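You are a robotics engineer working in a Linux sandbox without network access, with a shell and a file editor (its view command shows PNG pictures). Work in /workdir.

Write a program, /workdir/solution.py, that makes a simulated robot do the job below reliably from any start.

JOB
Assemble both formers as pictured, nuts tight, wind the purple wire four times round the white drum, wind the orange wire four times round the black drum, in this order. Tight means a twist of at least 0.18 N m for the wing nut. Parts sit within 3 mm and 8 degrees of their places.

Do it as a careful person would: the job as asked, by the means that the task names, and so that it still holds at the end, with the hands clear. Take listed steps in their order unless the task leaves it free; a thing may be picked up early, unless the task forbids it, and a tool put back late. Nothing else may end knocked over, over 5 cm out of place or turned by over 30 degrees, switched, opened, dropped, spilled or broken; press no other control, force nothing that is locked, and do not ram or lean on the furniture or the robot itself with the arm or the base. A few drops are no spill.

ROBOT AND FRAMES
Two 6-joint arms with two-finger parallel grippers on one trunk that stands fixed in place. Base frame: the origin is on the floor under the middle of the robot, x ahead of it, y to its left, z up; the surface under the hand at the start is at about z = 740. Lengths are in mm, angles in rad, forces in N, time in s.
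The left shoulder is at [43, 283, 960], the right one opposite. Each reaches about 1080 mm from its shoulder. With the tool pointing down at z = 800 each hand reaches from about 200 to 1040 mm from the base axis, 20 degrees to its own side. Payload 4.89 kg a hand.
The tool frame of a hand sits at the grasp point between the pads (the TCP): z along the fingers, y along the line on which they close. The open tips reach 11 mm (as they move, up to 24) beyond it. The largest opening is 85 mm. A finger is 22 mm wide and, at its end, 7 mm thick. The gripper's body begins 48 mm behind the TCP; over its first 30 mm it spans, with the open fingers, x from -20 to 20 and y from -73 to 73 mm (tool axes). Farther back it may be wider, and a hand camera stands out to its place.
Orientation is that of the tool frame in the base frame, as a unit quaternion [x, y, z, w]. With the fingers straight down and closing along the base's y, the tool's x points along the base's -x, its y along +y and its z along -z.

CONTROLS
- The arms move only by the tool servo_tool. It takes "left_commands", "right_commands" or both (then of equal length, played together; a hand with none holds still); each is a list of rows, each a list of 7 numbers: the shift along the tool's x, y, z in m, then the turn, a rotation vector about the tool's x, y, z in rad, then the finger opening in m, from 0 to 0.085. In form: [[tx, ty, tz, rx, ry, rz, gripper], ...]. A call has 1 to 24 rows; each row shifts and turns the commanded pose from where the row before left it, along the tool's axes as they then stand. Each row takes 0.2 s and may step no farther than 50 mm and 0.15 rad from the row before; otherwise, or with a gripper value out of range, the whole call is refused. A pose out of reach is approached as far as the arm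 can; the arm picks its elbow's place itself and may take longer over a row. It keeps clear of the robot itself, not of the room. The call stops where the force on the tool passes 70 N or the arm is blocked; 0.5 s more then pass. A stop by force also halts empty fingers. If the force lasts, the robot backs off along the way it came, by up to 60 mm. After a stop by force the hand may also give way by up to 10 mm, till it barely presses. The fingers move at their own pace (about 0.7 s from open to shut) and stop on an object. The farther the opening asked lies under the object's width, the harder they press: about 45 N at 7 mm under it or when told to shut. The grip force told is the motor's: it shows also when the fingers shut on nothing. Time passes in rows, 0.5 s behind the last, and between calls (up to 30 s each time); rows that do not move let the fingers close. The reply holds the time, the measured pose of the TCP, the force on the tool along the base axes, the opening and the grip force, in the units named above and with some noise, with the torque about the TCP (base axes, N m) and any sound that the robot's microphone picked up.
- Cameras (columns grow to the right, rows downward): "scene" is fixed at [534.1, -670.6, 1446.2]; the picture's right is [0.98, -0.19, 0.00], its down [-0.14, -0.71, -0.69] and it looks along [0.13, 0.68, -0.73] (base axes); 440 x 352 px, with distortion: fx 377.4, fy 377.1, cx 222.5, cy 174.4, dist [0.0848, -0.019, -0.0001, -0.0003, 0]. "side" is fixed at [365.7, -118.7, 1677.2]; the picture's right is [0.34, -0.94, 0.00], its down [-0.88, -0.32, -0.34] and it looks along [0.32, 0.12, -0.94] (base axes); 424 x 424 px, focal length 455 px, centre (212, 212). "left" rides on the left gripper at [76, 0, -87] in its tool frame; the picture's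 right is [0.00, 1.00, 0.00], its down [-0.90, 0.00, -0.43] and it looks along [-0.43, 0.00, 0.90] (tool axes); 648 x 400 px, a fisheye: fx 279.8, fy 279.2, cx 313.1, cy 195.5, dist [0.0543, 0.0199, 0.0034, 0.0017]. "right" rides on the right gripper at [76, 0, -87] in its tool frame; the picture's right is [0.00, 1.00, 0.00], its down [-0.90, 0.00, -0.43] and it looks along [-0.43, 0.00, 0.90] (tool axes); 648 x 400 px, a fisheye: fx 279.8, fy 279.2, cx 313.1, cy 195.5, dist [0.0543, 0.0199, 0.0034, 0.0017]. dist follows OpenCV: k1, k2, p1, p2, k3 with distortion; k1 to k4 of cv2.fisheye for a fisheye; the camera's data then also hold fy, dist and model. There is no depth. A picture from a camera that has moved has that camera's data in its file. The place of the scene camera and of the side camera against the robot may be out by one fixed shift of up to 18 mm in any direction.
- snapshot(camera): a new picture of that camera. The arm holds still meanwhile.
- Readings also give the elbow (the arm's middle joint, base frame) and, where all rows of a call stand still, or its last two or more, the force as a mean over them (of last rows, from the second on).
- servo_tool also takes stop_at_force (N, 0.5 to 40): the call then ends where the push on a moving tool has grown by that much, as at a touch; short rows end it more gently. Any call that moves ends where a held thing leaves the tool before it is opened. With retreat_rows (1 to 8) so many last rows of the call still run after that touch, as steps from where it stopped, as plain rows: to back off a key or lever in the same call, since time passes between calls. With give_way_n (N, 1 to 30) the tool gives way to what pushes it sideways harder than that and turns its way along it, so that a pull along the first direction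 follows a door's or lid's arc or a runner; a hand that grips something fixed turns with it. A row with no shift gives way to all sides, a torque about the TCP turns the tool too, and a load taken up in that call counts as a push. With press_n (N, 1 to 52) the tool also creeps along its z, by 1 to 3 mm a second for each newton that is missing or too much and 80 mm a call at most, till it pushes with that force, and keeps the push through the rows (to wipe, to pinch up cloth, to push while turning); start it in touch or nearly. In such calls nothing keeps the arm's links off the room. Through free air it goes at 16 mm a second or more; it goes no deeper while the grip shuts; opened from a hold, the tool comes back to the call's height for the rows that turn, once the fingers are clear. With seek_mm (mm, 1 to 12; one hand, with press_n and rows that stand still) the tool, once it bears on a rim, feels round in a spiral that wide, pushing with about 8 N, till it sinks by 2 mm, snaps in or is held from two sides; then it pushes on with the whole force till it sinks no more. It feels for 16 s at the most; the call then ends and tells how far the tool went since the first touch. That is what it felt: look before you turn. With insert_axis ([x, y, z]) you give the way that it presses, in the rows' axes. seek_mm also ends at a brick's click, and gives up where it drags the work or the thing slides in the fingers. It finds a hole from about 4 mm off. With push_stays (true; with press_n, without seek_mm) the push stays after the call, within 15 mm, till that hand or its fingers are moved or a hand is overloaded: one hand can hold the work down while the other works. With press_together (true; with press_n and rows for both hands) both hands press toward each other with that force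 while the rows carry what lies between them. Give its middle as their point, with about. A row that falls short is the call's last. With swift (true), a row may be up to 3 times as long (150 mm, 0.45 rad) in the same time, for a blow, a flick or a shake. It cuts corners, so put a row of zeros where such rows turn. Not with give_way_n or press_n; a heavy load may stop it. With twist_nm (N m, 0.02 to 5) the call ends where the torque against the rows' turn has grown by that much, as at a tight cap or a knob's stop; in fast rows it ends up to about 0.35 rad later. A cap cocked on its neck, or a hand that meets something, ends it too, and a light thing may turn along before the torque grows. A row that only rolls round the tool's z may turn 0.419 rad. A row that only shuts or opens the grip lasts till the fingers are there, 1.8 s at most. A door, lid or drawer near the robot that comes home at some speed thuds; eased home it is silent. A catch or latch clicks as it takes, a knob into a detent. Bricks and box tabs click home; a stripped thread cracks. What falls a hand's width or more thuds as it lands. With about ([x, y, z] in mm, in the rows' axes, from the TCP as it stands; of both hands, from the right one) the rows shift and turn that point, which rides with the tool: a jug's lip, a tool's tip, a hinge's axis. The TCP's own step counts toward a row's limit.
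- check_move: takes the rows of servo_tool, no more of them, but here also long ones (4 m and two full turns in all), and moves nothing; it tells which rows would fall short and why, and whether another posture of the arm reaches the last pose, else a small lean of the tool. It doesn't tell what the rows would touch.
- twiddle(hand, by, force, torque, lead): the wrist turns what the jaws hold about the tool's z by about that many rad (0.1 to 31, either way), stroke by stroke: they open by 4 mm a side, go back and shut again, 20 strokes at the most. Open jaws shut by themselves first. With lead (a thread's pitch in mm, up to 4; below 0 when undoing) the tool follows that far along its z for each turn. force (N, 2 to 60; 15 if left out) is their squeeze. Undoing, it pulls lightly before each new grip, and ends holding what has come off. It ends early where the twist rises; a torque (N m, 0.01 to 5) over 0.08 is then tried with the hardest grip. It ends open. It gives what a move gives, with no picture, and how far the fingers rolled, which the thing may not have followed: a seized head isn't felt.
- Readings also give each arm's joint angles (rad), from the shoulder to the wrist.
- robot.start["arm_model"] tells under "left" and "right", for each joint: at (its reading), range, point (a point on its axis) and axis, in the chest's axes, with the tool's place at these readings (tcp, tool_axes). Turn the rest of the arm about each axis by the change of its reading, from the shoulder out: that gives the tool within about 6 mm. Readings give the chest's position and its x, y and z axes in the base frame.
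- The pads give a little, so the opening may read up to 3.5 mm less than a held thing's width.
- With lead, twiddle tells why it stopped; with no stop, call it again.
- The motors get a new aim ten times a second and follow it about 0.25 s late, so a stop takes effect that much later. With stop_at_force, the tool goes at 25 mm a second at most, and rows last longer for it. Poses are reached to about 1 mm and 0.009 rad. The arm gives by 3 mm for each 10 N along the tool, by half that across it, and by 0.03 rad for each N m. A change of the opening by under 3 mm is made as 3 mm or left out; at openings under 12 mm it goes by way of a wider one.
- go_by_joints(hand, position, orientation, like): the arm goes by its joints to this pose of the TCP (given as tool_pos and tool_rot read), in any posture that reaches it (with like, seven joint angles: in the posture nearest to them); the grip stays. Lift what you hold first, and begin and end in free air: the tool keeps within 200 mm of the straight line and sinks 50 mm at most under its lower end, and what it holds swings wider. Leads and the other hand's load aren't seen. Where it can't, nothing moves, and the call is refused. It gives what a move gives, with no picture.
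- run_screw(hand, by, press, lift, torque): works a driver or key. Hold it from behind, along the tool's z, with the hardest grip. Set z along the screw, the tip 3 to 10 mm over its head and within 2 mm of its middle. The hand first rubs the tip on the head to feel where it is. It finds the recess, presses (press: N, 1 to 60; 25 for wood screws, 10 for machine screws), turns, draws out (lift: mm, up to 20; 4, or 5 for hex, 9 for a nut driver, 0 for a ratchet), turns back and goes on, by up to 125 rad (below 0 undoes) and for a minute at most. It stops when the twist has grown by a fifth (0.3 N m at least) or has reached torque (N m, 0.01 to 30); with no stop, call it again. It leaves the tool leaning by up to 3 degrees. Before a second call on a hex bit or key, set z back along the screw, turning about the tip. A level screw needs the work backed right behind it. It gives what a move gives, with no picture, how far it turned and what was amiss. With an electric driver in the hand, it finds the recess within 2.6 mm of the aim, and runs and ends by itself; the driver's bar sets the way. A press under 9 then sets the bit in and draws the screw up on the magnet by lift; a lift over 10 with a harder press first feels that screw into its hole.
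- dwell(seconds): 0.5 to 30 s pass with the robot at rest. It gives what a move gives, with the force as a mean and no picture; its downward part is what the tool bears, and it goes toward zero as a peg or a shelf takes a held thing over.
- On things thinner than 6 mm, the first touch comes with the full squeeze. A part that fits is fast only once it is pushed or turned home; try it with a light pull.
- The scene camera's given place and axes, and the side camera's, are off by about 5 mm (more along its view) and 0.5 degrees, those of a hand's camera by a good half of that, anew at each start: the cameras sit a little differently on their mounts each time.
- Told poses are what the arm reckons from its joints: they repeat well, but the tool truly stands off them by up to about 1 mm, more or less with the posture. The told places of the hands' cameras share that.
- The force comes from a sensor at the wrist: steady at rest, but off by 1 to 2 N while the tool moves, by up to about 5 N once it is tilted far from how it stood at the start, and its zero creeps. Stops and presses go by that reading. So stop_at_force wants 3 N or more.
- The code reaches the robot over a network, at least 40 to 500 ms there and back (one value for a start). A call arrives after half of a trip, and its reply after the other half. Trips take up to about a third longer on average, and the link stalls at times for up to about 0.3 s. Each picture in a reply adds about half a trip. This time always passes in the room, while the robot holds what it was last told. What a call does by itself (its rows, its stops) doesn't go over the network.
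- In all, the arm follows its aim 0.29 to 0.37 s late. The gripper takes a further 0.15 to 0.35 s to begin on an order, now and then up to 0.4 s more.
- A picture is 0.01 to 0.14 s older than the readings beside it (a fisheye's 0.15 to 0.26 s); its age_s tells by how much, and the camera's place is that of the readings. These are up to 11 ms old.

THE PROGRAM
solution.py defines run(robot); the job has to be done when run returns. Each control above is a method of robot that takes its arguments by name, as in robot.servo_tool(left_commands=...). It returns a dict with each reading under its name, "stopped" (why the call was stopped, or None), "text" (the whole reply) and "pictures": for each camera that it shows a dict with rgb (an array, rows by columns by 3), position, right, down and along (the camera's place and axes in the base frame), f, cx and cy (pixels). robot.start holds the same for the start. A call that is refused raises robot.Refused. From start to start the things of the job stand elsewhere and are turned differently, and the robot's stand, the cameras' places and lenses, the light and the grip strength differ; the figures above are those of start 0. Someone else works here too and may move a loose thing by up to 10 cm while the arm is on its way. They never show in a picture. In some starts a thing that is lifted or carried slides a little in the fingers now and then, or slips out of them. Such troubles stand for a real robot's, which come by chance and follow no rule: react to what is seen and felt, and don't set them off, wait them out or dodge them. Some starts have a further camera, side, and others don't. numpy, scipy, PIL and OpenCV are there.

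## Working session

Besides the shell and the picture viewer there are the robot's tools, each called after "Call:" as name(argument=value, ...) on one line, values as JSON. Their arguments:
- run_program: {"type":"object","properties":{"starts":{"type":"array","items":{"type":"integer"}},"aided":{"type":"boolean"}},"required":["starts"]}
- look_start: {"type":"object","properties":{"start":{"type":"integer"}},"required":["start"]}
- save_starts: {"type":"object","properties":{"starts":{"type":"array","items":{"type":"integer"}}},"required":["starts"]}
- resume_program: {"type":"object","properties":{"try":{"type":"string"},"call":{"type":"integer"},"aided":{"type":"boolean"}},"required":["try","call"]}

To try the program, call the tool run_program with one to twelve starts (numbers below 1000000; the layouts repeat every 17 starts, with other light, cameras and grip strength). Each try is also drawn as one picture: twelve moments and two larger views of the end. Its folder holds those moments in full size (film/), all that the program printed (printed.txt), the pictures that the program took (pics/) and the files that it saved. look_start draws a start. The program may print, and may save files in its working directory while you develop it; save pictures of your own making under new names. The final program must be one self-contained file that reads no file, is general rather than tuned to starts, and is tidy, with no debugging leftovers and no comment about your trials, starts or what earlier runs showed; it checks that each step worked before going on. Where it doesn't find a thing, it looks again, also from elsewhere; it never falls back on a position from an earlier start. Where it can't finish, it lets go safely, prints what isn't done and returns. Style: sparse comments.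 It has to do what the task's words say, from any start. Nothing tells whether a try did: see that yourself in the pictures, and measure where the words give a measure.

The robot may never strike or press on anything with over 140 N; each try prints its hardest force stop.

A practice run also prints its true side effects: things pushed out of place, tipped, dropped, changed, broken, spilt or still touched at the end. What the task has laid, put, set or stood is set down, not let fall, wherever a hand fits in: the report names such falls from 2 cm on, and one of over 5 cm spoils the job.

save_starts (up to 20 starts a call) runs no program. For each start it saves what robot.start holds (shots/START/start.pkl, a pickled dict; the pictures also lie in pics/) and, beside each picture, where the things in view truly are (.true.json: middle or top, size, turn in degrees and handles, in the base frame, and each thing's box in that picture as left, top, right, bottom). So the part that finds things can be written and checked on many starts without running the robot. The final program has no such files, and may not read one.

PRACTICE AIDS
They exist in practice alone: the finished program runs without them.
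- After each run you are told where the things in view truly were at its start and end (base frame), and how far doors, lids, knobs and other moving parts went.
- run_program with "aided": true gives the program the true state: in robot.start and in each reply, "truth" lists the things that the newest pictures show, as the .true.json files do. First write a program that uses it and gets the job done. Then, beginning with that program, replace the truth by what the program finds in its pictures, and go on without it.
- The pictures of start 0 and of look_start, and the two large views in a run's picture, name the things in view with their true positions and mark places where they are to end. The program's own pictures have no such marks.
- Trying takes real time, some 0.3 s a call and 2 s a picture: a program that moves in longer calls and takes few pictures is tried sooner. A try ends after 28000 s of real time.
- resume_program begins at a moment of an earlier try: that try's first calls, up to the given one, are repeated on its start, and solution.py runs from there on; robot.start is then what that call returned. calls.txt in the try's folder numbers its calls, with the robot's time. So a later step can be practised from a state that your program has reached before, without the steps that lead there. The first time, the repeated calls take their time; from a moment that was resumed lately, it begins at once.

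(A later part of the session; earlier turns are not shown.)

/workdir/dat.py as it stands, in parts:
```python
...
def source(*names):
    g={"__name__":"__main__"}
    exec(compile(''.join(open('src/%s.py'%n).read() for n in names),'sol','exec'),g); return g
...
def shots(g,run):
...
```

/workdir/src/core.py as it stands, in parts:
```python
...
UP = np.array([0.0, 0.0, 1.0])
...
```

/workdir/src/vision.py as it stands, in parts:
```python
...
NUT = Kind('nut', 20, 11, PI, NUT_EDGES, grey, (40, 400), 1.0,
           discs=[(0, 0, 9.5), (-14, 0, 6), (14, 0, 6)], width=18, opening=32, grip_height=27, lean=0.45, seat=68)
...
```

View /workdir/v/b.png

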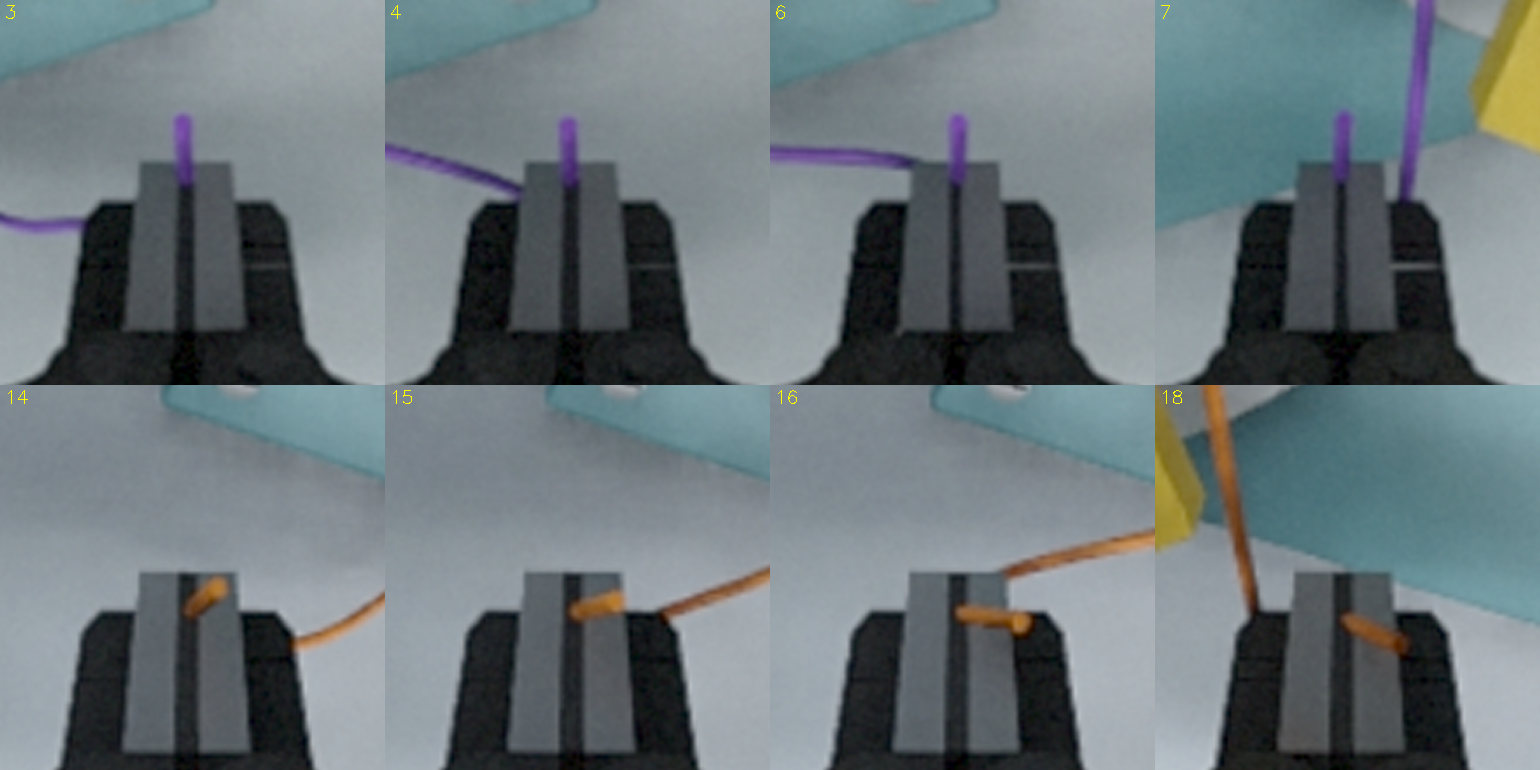

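```bash
cd /workdir && for r in 011 012 013 014 015 016 017; do echo "=== $r"; sed -n '/^def run(robot)/,$p' runs/${r}_start0/solution.py | cut -c1-220 | head -24; cut -c1-150 runs/${r}_start0/printed.txt | tail -8; done
```

```text
=== 011
def run(robot):
    b = T(robot); h='left'; b.g[h]=0
    L=np.array([703.3,34.6]); ZF=754
    b.hold(h,50); b.go(h,b.p[h]+[0,0,40])
    b.go('right',[600,-350,1000]); b.go('right',*look_at([560,-290,900],[700,35,790],[-1,-.3,0]))
    b.go(h,[571,50,875],down(-np.pi/2+0.15),g=20)
    b.go(h,[571,55,768],g=14); b.go(h,[571,55,762],step=1,stop_at_force=3); b.rep('touch'); b.go(h,b.p[h]-[0,0,0.8]); b.hold(h,0); b.rep('grip')
    r=100; z=785+24
    b.go(h,[600,35,z],down(-np.pi/2)); b.rep('lift')
    a=np.pi+np.pi*np.arange(1,13)/12
    path(b,h,[[L[0]+r*np.cos(t),L[1]+r*np.sin(t),z] for t in a],[down(t-1.5*np.pi) for t in a]); b.rep('half')
    b.go(h,[L[0]+40,L[1]+120,z],step=25)
    S0=780; per=190
    b.go(h,[L[0]+28,L[1]+400,z+60],step=30); b.rep('pull')
    sl=d(15)
    b.go(h,[L[0]+28,L[1]+S0*np.cos(sl),ZF+10+24+S0*np.sin(sl)],step=30); b.rep('pull'); 
    def pose(c,s,a,beta,psi=None):
        t=2*np.pi*(c-0.5); e=np.array([np.cos(t),np.sin(t)]); f=np.array([-e[1],e[0]])
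        tip=np.r_[L+28*e+a*np.arcsinh(s/a)*f, ZF+np.hypot(s,a)-a]
        if psi is None: psi=np.arctan2(tip[1]-300,tip[0]-60)
        R=tilted(psi,beta); return tip-24*R[:,2]-11*R[:,0],R
    ps=[pose(0.5,S0,a,d(bt),d(ps)) for a,bt,ps in [(900,15,90),(500,30,70),(300,45,50),(180,60,30),(130,65,15),(100,65,0)]]
    for p,R in ps:
        b.go(h,p,R,step=30); b.rep('rise')
grip t 222.6 wall 23 [571.1, 54.8, 764.2] yaw -81.6 [0.4, 1.0, 3.5] [-0.11, -0.01, 0.01] 0.5 42.1  []
lift t 224.1 wall 27 [600.2, 35.2, 808.9] yaw -89.7 [-0.4, 1.1, 0.6] [-0.17, -0.06, 0.0] 0.0 39.6  []
half t 229.8 wall 45 [803.6, 35.3, 809.2] yaw 90.2 [0.0, -0.2, 0.2] [0.03, -0.03, 0.0] 0.0 33.1  []
pull t 234.7 wall 62 [730.6, 435.0, 869.6] yaw 90.2 [0.1, 0.0, 0.3] [0.01, -0.02, 0.02] 0.0 33.2  []
pull t 238.2 wall 72 [729.6, 787.9, 991.3] yaw 90.2 [0.3, 0.3, 0.4] [-0.07, 0.06, 0.02] 0.0 33.7  []
rise t 239.8 wall 77 [730.0, 744.2, 1072.2] yaw 90.1 [0.4, 1.1, 0.0] [-0.18, 0.06, 0.04] 0.0 33.2  []
rise t 241.9 wall 83 [729.0, 646.4, 1207.6] yaw 70.2 [2.2, 0.7, 0.0] [-0.08, 0.25, 0.15] 0.0 33.1  []
rise t 243.9 wall 90 [724.3, 533.3, 1314.5] yaw 50.3 [1.4, 0.8, -1.0] [0.05, 0.07, 0.11] 0.0 32.5 stopped in row 6 (left hand): the held thing left th
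=== 012
def run(robot):
    b = T(robot); h='left'; b.g[h]=0
    L=np.array([703.3,34.6]); ZF=754
    b.hold(h,50); b.go(h,b.p[h]+[0,0,40])
    b.go('right',[600,-350,1000]); b.go('right',*look_at([560,-290,900],[700,35,790],[-1,-.3,0]))
    b.go(h,[570,62,875],down(-np.pi/2+0.15),g=20)
    b.go(h,[570,62,768],g=14); b.go(h,[570,62,762],step=1,stop_at_force=3); b.rep('touch'); b.go(h,b.p[h]-[0,0,0.8]); b.hold(h,0); b.rep('grip')
    r=100; z=785+24
    z0=b.p[h][2]
    b.go(h,[565,25,z0+3],down(d(-115)),step=20); b.go(h,[535,-10,z0+3],down(d(-140)),step=20); b.go(h,[503-22,-52,z0+1],step=20); b.rep('edge'); b.snap(h)
    b.hold(h,20); b.snap(h); b.go(h,b.p[h]-[0,0,18]); b.snap(h); b.hold(h,0); b.rep('deep'); b.snap(h)
    b.go(h,b.p[h]+[0,0,50]); b.snap(h)
    b.go(h,[603,-10,z+15],down(-np.pi/2)); b.rep('lift')
    z+=-10
    a=np.pi+np.pi*np.arange(3,13)/12
    path(b,h,[[L[0]+r*np.cos(t),L[1]+r*np.sin(t),z] for t in a],[down(t-1.5*np.pi) for t in a]); b.rep('half')
    b.go(h,[L[0]+40,L[1]+120,z],step=25)
    S0=780; per=190
    b.go(h,[L[0]+28,L[1]+400,z+60],step=30); b.rep('pull')
    sl=d(15)
    b.go(h,[L[0]+28,L[1]+S0*np.cos(sl),ZF+10+6+S0*np.sin(sl)],step=30); b.rep('pull'); 
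    def pose(c,s,a,beta,psi=None):
        t=2*np.pi*(c-0.5); e=np.array([np.cos(t),np.sin(t)]); f=np.array([-e[1],e[0]])
        tip=np.r_[L+28*e+a*np.arcsinh(s/a)*f, ZF+np.hypot(s,a)-a]
stretch 704.457982181663
c 3.25 t 302.2 wall 145 [869.1, 2.9, 947.8] yaw -20.1 [0.6, 0.0, -1.3] [-0.02, -0.04, 0.02] 0.0 36.8  []
stretch 687.4107176954552
c 3.50 t 305.8 wall 150 [739.6, 174.4, 902.4] yaw -10.5 [1.1, 0.2, -0.6] [-0.02, 0.11, 0.01] 0.0 36.2  []
stretch 502.6588682629355
c 3.75 t 309.6 wall 157 [590.4, 57.4, 858.2] yaw -24.2 [0.4, 1.1, -0.3] [-0.15, 0.06, -0.03] 0.0 36.1  []
stretch 602.8793076022437
c 4.00 t 313.1 wall 163 [683.7, -67.1, 818.9] yaw -30.6 [-0.2, 0.4, 0.3] [-0.05, -0.04, 0.01] 0.0 36.6  []
=== 013
def run(robot):
    b = T(robot); h='left'; o='right'; b.g[h]=0
    L=np.array([703.3,34.6]); ZF=754
    b.hold(h,50); b.go(h,b.p[h]+[0,0,40]); b.go(h,[620,200,960],tilted(d(-60),d(40)),g=40)
    b.go(o,[570,53,900],down(-np.pi/2+0.15),g=20)
    b.go(o,[570,53,768],g=14); b.go(o,[570,53,762],step=1,stop_at_force=3); b.rep('touch',o); b.go(o,b.p[o]-[0,0,1.5]); b.hold(o,0); b.rep('grip',o)
    H=np.array([570,40,930.])
    b.go(o,[570,53,860]); b.snap(o)
    b.go(o,H+[0,0,24],down(d(20)))
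    Ro=tilted(d(65),d(85)); b.go(o,H-23*Ro[:,2],Ro); b.rep('present',o); b.snap(o)
    Rh=tilted(d(-65),d(85)); W=H-[0,0,38]
    b.go(h,W-90*Rh[:,2],Rh); b.snap(h); b.rep('pre')
    b.go(h,W-2*Rh[:,2],Rh); b.snap(h,'scene'); b.rep('at')
    b.hold(h,0); b.snap(h); b.hold(o,30); b.go(o,b.p[o]-100*Ro[:,2]); b.snap(h,o); b.rep('got')
    b.go(o,*look_at([560,-290,900],[700,35,790],[-1,-.3,0]))
    r=100; z=785+12
    b.go(h,[603,0,z+25],down(-np.pi/2)); b.rep('lift')
    a=np.pi+np.pi*np.arange(3,13)/12
    path(b,h,[[L[0]+r*np.cos(t),L[1]+r*np.sin(t),z-10] for t in a],[down(t-1.5*np.pi) for t in a]); b.rep('half')
    b.go(h,[L[0]+40,L[1]+120,z-10],step=25)
    S0=780; per=190
    b.go(h,[L[0]+28,L[1]+400,z+50],step=30); b.rep('pull')
    sl=d(15)
    b.go(h,[L[0]+28,L[1]+S0*np.cos(sl),ZF+S0*np.sin(sl)],step=30); b.rep('pull'); b.snap(h,o)
c 2.25 t 294.9 wall 183 [914.7, 5.4, 1132.9] yaw -19.1 [1.4, 0.1, -1.6] [-0.02, -0.09, -0.03] 0.0 31.7  []
c 2.50 t 298.5 wall 189 [737.0, 231.8, 1083.8] yaw -5.9 [1.2, -0.1, -1.7] [0.05, -0.06, 0.04] 0.0 31.8  []
c 2.75 t 302.4 wall 199 [522.4, 59.6, 1036.2] yaw -27.2 [0.2, 0.3, -1.9] [-0.08, -0.13, -0.02] 0.0 31.8  []
c 3.00 t 305.9 wall 206 [681.4, -144.4, 991.3] yaw -35.7 [0.0, 0.2, -0.9] [-0.06, -0.06, 0.01] 0.0 31.5  []
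c 3.25 t 309.7 wall 216 [871.3, 3.2, 947.1] yaw -20.4 [0.7, -0.1, -1.1] [0.0, 0.0, 0.02] 0.0 31.6  []
c 3.50 t 313.2 wall 222 [741.7, 175.4, 899.4] yaw -10.5 [1.3, -0.3, -0.5] [0.06, 0.14, 0.06] 0.0 31.9  []
c 3.75 t 317.1 wall 231 [592.3, 57.9, 853.9] yaw -24.5 [0.3, 0.7, 0.1] [-0.09, 0.04, -0.04] 0.0 31.2  []
c 4.00 t 320.6 wall 239 [686.1, -67.0, 816.1] yaw -30.5 [0.5, 0.8, -0.5] [-0.13, 0.02, -0.04] 0.0 31.4  []
=== 014
def run(robot):
    b = T(robot); h='left'; o='right'; b.g[h]=0
    L=np.array([703.3,34.6]); ZF=754
    b.hold(h,50); b.go(h,b.p[h]+[0,0,40])
    G=np.array([565.3,86.4]); u=np.array([-0.149,0.989,0]); psi=np.arctan2(u[1],u[0])
    W=np.r_[G,810.]; Ro=tilted(psi,d(60))
    b.go(o,W-130*u+[0,0,60],Ro,g=30)
    b.go(h,[*G,875],down(psi-np.pi),g=20)
    b.go(h,[*G,768],g=14); b.go(h,[*G,762],step=1,stop_at_force=3); b.rep('touch'); b.go(h,b.p[h]-[0,0,1.5]); b.hold(h,0); b.rep('grip')
    b.go(h,W+[0,0,23]); b.go(o,W-90*u); b.snap(o); b.go(o,W-43*u); b.snap(o); b.hold(o,0); b.rep('clamp',o); b.snap(o)
    b.hold(h,20); b.snap(h); b.go(h,W); b.snap(h,o); b.hold(h,0); b.rep('deep'); b.hold(o,30); b.go(o,W-120*u); b.snap(h,o)
    b.go(o,[560,-250,950])
    b.go(o,*look_at([560,-290,900],[700,35,790],[-1,-.3,0]))
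    r=100; z=785+12
    b.go(h,[603,0,z+5],down(-np.pi/2)); b.rep('lift')
    a=np.pi+np.pi*np.arange(3,13)/12
    path(b,h,[[L[0]+r*np.cos(t),L[1]+r*np.sin(t),z-10] for t in a],[down(t-1.5*np.pi) for t in a]); b.rep('half')
    b.go(h,[L[0]+40,L[1]+120,z-10],step=25)
    S0=780; per=190
    b.go(h,[L[0]+28,L[1]+400,z+50],step=30); b.rep('pull')
    sl=d(15)
    b.go(h,[L[0]+28,L[1]+S0*np.cos(sl),ZF+S0*np.sin(sl)],step=30); b.rep('pull'); b.snap(h,o)
    def pose(c,s,a,beta,psi=None):
        t=2*np.pi*(c-0.5); e=np.array([np.cos(t),np.sin(t)]); f=np.array([-e[1],e[0]])
c 2.25 t 294.1 wall 273 [915.7, 5.1, 1130.8] yaw -19.0 [1.3, 0.5, -1.7] [-0.01, -0.07, -0.06] 0.0 38.0  []
c 2.50 t 297.6 wall 285 [736.8, 231.8, 1084.1] yaw -5.6 [1.1, -0.5, -1.3] [0.1, -0.02, 0.08] 0.0 37.0  []
c 2.75 t 301.5 wall 296 [522.7, 59.4, 1036.9] yaw -27.2 [0.5, 0.2, -1.1] [-0.01, -0.02, 0.0] 0.0 36.8  []
c 3.00 t 305.0 wall 305 [682.1, -144.7, 991.1] yaw -35.5 [0.3, 0.1, -0.9] [-0.01, -0.03, -0.03] 0.0 37.3  []
c 3.25 t 308.9 wall 316 [871.2, 3.2, 945.7] yaw -19.8 [0.7, 0.1, -0.6] [-0.04, 0.03, 0.0] 0.0 36.9  []
c 3.50 t 312.4 wall 325 [741.3, 175.1, 899.4] yaw -10.4 [0.2, 0.1, -0.6] [0.01, -0.01, 0.02] 0.0 36.8  []
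c 3.75 t 316.2 wall 336 [591.1, 57.9, 854.9] yaw -24.5 [1.2, 0.3, 0.3] [-0.06, 0.13, -0.05] 0.0 36.9  []
c 4.00 t 319.8 wall 353 [685.7, -67.3, 815.7] yaw -30.4 [0.4, 0.3, 0.2] [-0.04, 0.07, 0.0] 0.0 37.1  []
=== 015
def run(robot):
    b = T(robot); h='left'; o='right'; b.g[h]=0
    L=np.array([703.3,34.6]); ZF=754
    b.hold(h,50); b.go(h,b.p[h]+[0,0,40])
    G=np.array([565.3,86.4]); u=np.array([-0.149,0.989,0]); psi=np.arctan2(u[1],u[0])
    W=np.array([545,0,825.]); pw=d(5); v=np.array([np.cos(pw),np.sin(pw),0]); Rh=tilted(pw,d(72))
    b.go(h,[500,200,950],tilted(pw,d(40)),g=30); b.go(h,W-170*v+[0,60,30],Rh,g=30)
    b.go(o,[*G,875],down(psi),g=20)
    b.go(o,[*G,768],g=14); b.go(o,[*G,762],step=1,stop_at_force=3); b.rep('touch',o); b.go(o,b.p[o]-[0,0,1.5]); b.hold(o,0); b.rep('grip',o)
    b.go(o,[570,40,790],down(d(60)),step=20); b.go(o,W+[0,0,23],down(pw),step=20); b.rep('shown',o)
    b.go(h,W-90*v); b.snap(h); b.go(h,W-42*v); b.snap(h); b.hold(h,0); b.rep('clamp'); b.hold(o,25); b.go(o,b.p[o]+[0,0,80]); b.snap(h)
    b.go(o,[600,-300,950]); b.go(o,*look_at([640,-330,930],[700,35,790],[0,1,0])); 
    r=100; z=780+24
    b.go(h,[580,0,850],down(d(-20))); b.go(h,[603,0,z]); b.rep('lift'); b.snap(h,o)
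    for k in range(1,12):
        a=np.pi+np.pi/2*(k-1+np.arange(1,9)/8); a=a[a>np.pi+0.35]
        path(b,h,[[L[0]+r*np.cos(t),L[1]+r*np.sin(t),z] for t in a]); b.rep('c %.2f'%(k/4)); b.snap(o)
        if b.last['stopped'] or np.linalg.norm(b.last['left_force'][:2])>14: break
    b.snap(h)
c 1.00 t 262.3 wall 128 [603.1, 34.7, 804.6] yaw -19.9 [0.8, 1.8, 0.0] [-0.26, 0.08, 0.01] 0.0 36.4  []
c 1.25 t 265.1 wall 134 [703.0, -65.6, 804.4] yaw -19.9 [-0.1, 0.5, -0.5] [-0.07, -0.06, 0.01] 0.0 36.6  []
c 1.50 t 267.8 wall 140 [802.7, 34.2, 804.3] yaw -19.9 [0.2, 0.7, 0.3] [-0.12, 0.02, 0.02] 0.0 36.2  []
c 1.75 t 270.5 wall 146 [703.4, 134.7, 804.3] yaw -19.9 [0.0, 0.6, 0.6] [-0.07, -0.03, 0.0] 0.0 36.5  []
c 2.00 t 273.2 wall 152 [602.9, 34.3, 804.3] yaw -19.9 [0.0, 0.9, -0.6] [-0.12, -0.02, 0.01] 0.0 35.7  []
c 2.25 t 276.0 wall 158 [703.0, -65.9, 805.0] yaw -19.9 [-0.3, 0.4, -0.2] [-0.05, -0.05, 0.02] 0.0 36.3  []
c 2.50 t 278.7 wall 164 [803.3, 34.6, 804.5] yaw -19.9 [0.3, 0.8, 0.2] [-0.12, 0.03, 0.01] 0.0 36.4  []
c 2.75 t 281.4 wall 170 [703.3, 134.5, 805.0] yaw -19.9 [-0.1, 0.3, 0.4] [-0.02, -0.03, 0.01] 0.0 36.1  []
=== 016
def run(robot):
    b = T(robot); h='left'; o='right'
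    b.go(h,[450,250,950],tilted(d(-35),d(50)),g=30)
    first=True
    for W in ([545,0,825.],[530,-60,825.],[560,-100,825.]):
      for ps in (-10,-25,-40):
        for be in (55,72):
            pw=d(ps); v=np.array([np.cos(pw),np.sin(pw),0]); R=tilted(pw,d(be)); out=[]
            for k in (100,42):
                p=np.array(W)-k*v
                row=list(b.R[h].T@(p-b.p[h])/1000)+list(Rot.from_matrix(b.R[h].T@R).as_rotvec())+[0.03]
                r=robot.check_move(left_commands=[row])
                if first: print(r); first=False
                out.append(r['text'][:130])
            print(W,ps,be,out)
[530, -60, 825.0] -40 55 ['every row is in reach', 'every row is in reach']
[530, -60, 825.0] -40 72 ['every row is in reach', 'every row is in reach']
[560, -100, 825.0] -10 55 ['every row is in reach', 'every row is in reach']
[560, -100, 825.0] -10 72 ["left hand would fall short: row 1 (row 1: the arm would meet the robot's body; short by 59.0 mm and 0.07 rad; another post
[560, -100, 825.0] -25 55 ['every row is in reach', 'every row is in reach']
[560, -100, 825.0] -25 72 ['every row is in reach', 'every row is in reach']
[560, -100, 825.0] -40 55 ['every row is in reach', 'every row is in reach']
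[560, -100, 825.0] -40 72 ['every row is in reach', 'every row is in reach']
=== 017
def run(robot):
    b = T(robot); h='left'; o='right'; b.g[o]=0
    L=np.array([703.3,34.6]); ZF=754
    W=np.array([545,0,825.]); pw=d(-25); v=np.array([np.cos(pw),np.sin(pw),0]); Rh=tilted(pw,d(62))
    b.go(h,W-150*v+[0,20,30],Rh,g=30)
    b.go(o,W+[0,0,23],down(pw),step=20); b.rep('shown',o)
    b.go(h,W-90*v+[0,0,4]); b.snap(h); b.go(h,W-42*v+[0,0,4]); b.snap(h); b.hold(h,0); b.rep('clamp'); b.hold(o,25); b.go(o,b.p[o]+[0,0,80]); b.snap(h)
    b.go(o,[560,-300,980]); b.go(o,*look_at([560,-290,900],[700,35,790],[-1,-.3,0])); 
    r=100; z=780+24
    b.go(h,[580,0,850],down(d(-20))); b.go(h,[603,0,z]); b.rep('lift'); b.snap(h,o)
    for k in range(1,12):
        a=np.pi+np.pi/2*(k-1+np.arange(1,9)/8); a=a[a>np.pi+0.35]
        path(b,h,[[L[0]+r*np.cos(t),L[1]+r*np.sin(t),z] for t in a]); b.rep('c %.2f'%(k/4)); b.snap(o)
        if b.last['stopped'] or np.linalg.norm(b.last['left_force'][:2])>14: break
    b.snap(h)
c 1.00 t 266.9 wall 65 [603.0, 34.8, 804.1] yaw -20.1 [0.5, 1.1, 0.3] [-0.19, 0.08, 0.03] 0.0 36.3  []
c 1.25 t 269.6 wall 70 [702.8, -65.5, 804.2] yaw -20.1 [-0.1, 1.1, 0.7] [-0.16, -0.03, 0.02] 0.0 36.2  []
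c 1.50 t 272.4 wall 75 [803.6, 34.5, 803.7] yaw -20.1 [-0.9, 0.6, 0.3] [-0.09, -0.14, 0.03] 0.0 35.9  []
c 1.75 t 275.1 wall 79 [703.5, 134.6, 803.7] yaw -20.3 [0.9, 0.7, 0.1] [-0.09, 0.13, -0.01] 0.0 36.3  []
c 2.00 t 277.9 wall 83 [603.2, 34.4, 804.0] yaw -20.1 [0.3, 1.2, 0.4] [-0.15, 0.04, 0.02] 0.0 35.6  []
c 2.25 t 280.6 wall 88 [703.0, -65.7, 803.8] yaw -20.1 [0.1, 1.3, 0.1] [-0.21, 0.02, 0.01] 0.0 36.0  []
c 2.50 t 283.3 wall 93 [803.2, 34.6, 803.7] yaw -20.1 [0.4, 1.7, 0.2] [-0.23, 0.04, 0.02] 0.0 36.5  []
c 2.75 t 286.1 wall 98 [703.5, 134.4, 803.8] yaw -20.1 [-0.5, 0.9, 0.0] [-0.12, -0.09, 0.02] 0.0 36.6  []
```

```bash
cd /workdir && cat > t15.py <<'EOF'
from dat import *
g=source('core','vision','job'); UP=g['UP']; NUT=g['NUT']
for run in ('026_start0','026_start19','026_start21','026_start23'):
    V=[v for v in shots(g,run) if v.tag.endswith('confirm')]
    for i,v in enumerate(V):
        post=min(v.post,key=lambda p:np.linalg.norm((p-v.tcp)[:2])); p,q=v.post
        yaw=np.arctan2(*(p-q)[1::-1])-np.pi/2; out=[]
        for kind,h in ((g['WHITE'],14),(g['BLACK'],14),(g['STAR'],59),(NUT,68),(NUT,71.5),(NUT,75)):
            pose=np.array([*post+h*UP,yaw,0,0])
            if kind is NUT: pose[3]=g['wing_yaw']([v],pose)
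            seen,share=g['refine']([v],kind,pose,(2.5,1.5,1),(1,1,3,0.1,0,0))
            out.append('%s %.2f %+.1f'%(kind.name[:5],share,seen[2]-pose[2]))
        print(run[-7:],i,v.arm[0],round(v.gap),(v.tcp-post).round(),' | '.join(out))
EOF
python t15.py
```

```text
_start0 0 r 72 [  0.  -0. 150.] white 0.85 +1.3 | black 0.51 +0.3 | star 0.13 +0.5 | nut 0.35 +1.9 | nut 0.39 -1.1 | nut 0.35 -3.3
_start0 1 r 60 [ -1.  -0. 150.] white 0.33 +0.1 | black 0.71 -1.0 | star 0.02 -1.1 | nut 0.28 +1.3 | nut 0.26 -1.4 | nut 0.19 +0.7
_start0 2 l 69 [  0.  -0. 150.] white 0.25 +1.7 | black 0.21 -1.4 | star 0.91 +0.4 | nut 0.24 +1.9 | nut 0.25 -1.3 | nut 0.25 -3.8
_start0 3 r 69 [  1.   0. 150.] white 0.20 -0.1 | black 0.25 +1.0 | star 0.85 +0.7 | nut 0.30 +0.8 | nut 0.30 -1.7 | nut 0.23 +2.2
_start0 4 l 50 [  0.  -0. 150.] white 0.28 +1.4 | black 0.35 +3.8 | star 0.72 -1.2 | nut 0.57 +0.2 | nut 0.58 -2.4 | nut 0.56 -1.8
_start0 5 r 50 [  1.   0. 150.] white 0.19 +1.5 | black 0.24 -0.6 | star 0.70 -0.3 | nut 0.81 -0.3 | nut 0.61 -2.5 | nut 0.53 -3.9
start19 0 l 72 [  1.  -0. 150.] white 0.89 +1.4 | black 0.53 -0.2 | star 0.08 +2.2 | nut 0.20 -0.7 | nut 0.27 -1.6 | nut 0.20 -2.7
start19 1 r 61 [ -0.   1. 149.] white 0.39 +1.9 | black 0.77 -0.8 | star 0.04 +3.0 | nut 0.25 +0.6 | nut 0.21 -1.2 | nut 0.16 +0.8
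start19 2 l 68 [ -0.   0. 150.] white 0.33 +1.0 | black 0.29 +2.8 | star 0.88 -0.0 | nut 0.30 +0.7 | nut 0.24 -1.9 | nut 0.13 -2.8
start19 3 r 68 [  1.   0. 150.] white 0.25 +4.9 | black 0.20 +2.4 | star 0.88 +0.8 | nut 0.27 +0.7 | nut 0.26 -1.8 | nut 0.20 +3.8
start19 4 l 50 [  1.  -0. 150.] white 0.33 +1.6 | black 0.39 +3.1 | star 0.68 -0.5 | nut 0.58 -0.1 | nut 0.60 -1.7 | nut 0.60 -3.5
start19 5 r 50 [  0.   0. 150.] white 0.16 +3.0 | black 0.28 -1.6 | star 0.62 +0.8 | nut 0.86 -0.0 | nut 0.86 -3.1 | nut 0.86 -5.9
start21 0 r 72 [  0.   1. 149.] white 0.88 +1.0 | black 0.53 -1.2 | star 0.12 +2.0 | nut 0.29 -0.0 | nut 0.31 -2.0 | nut 0.18 -2.6
start21 1 r 60 [ -1.   1. 149.] white 0.35 +0.5 | black 0.73 -0.9 | star 0.02 -2.1 | nut 0.24 +0.2 | nut 0.22 -1.4 | nut 0.19 +2.4
start21 2 l 68 [  1.   0. 150.] white 0.27 +2.1 | black 0.23 +0.8 | star 0.84 +0.4 | nut 0.27 +1.0 | nut 0.25 -1.4 | nut 0.25 -3.7
start21 3 r 68 [  0.   3. 149.] white 0.16 +1.8 | black 0.21 +0.5 | star 0.84 -0.0 | nut 0.18 +0.9 | nut 0.19 -1.3 | nut 0.17 +2.8
start21 4 l 50 [  1.   0. 151.] white 0.24 +4.0 | black 0.26 +2.9 | star 0.64 -0.5 | nut 0.53 -0.1 | nut 0.54 -2.9 | nut 0.54 -5.3
start21 5 r 50 [  0.   1. 149.] white 0.16 +0.5 | black 0.23 +2.3 | star 0.64 +0.8 | nut 0.79 +0.0 | nut 0.79 -2.8 | nut 0.61 -3.5
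start23 0 l 72 [  1.   0. 150.] white 0.89 +1.5 | black 0.50 +1.3 | star 0.04 +2.5 | nut 0.30 +2.0 | nut 0.30 -0.3 | nut 0.30 -2.7
start23 1 r 60 [  1.  -0. 149.] white 0.33 +1.0 | black 0.67 -0.4 | star 0.02 +1.4 | nut 0.23 +0.9 | nut 0.19 +0.5 | nut 0.25 -1.4
start23 2 l 69 [ -0.   0. 150.] white 0.28 +2.3 | black 0.20 +1.5 | star 0.86 -0.0 | nut 0.15 +1.8 | nut 0.14 -0.3 | nut 0.19 +2.8
start23 3 r 69 [  0.  -0. 150.] white 0.21 +3.1 | black 0.22 +0.3 | star 0.82 +0.1 | nut 0.14 +0.6 | nut 0.16 -1.4 | nut 0.12 +1.3
start23 4 l 50 [  0.   1. 150.] white 0.29 +0.9 | black 0.27 +3.5 | star 0.70 -1.6 | nut 0.51 +0.3 | nut 0.50 -2.2 | nut 0.48 -2.9
start23 5 r 50 [ -0.  -0. 149.] white 0.22 -1.2 | black 0.29 +0.7 | star 0.60 +0.8 | nut 0.73 +0.7 | nut 0.50 -1.2 | nut 0.53 -3.7
```

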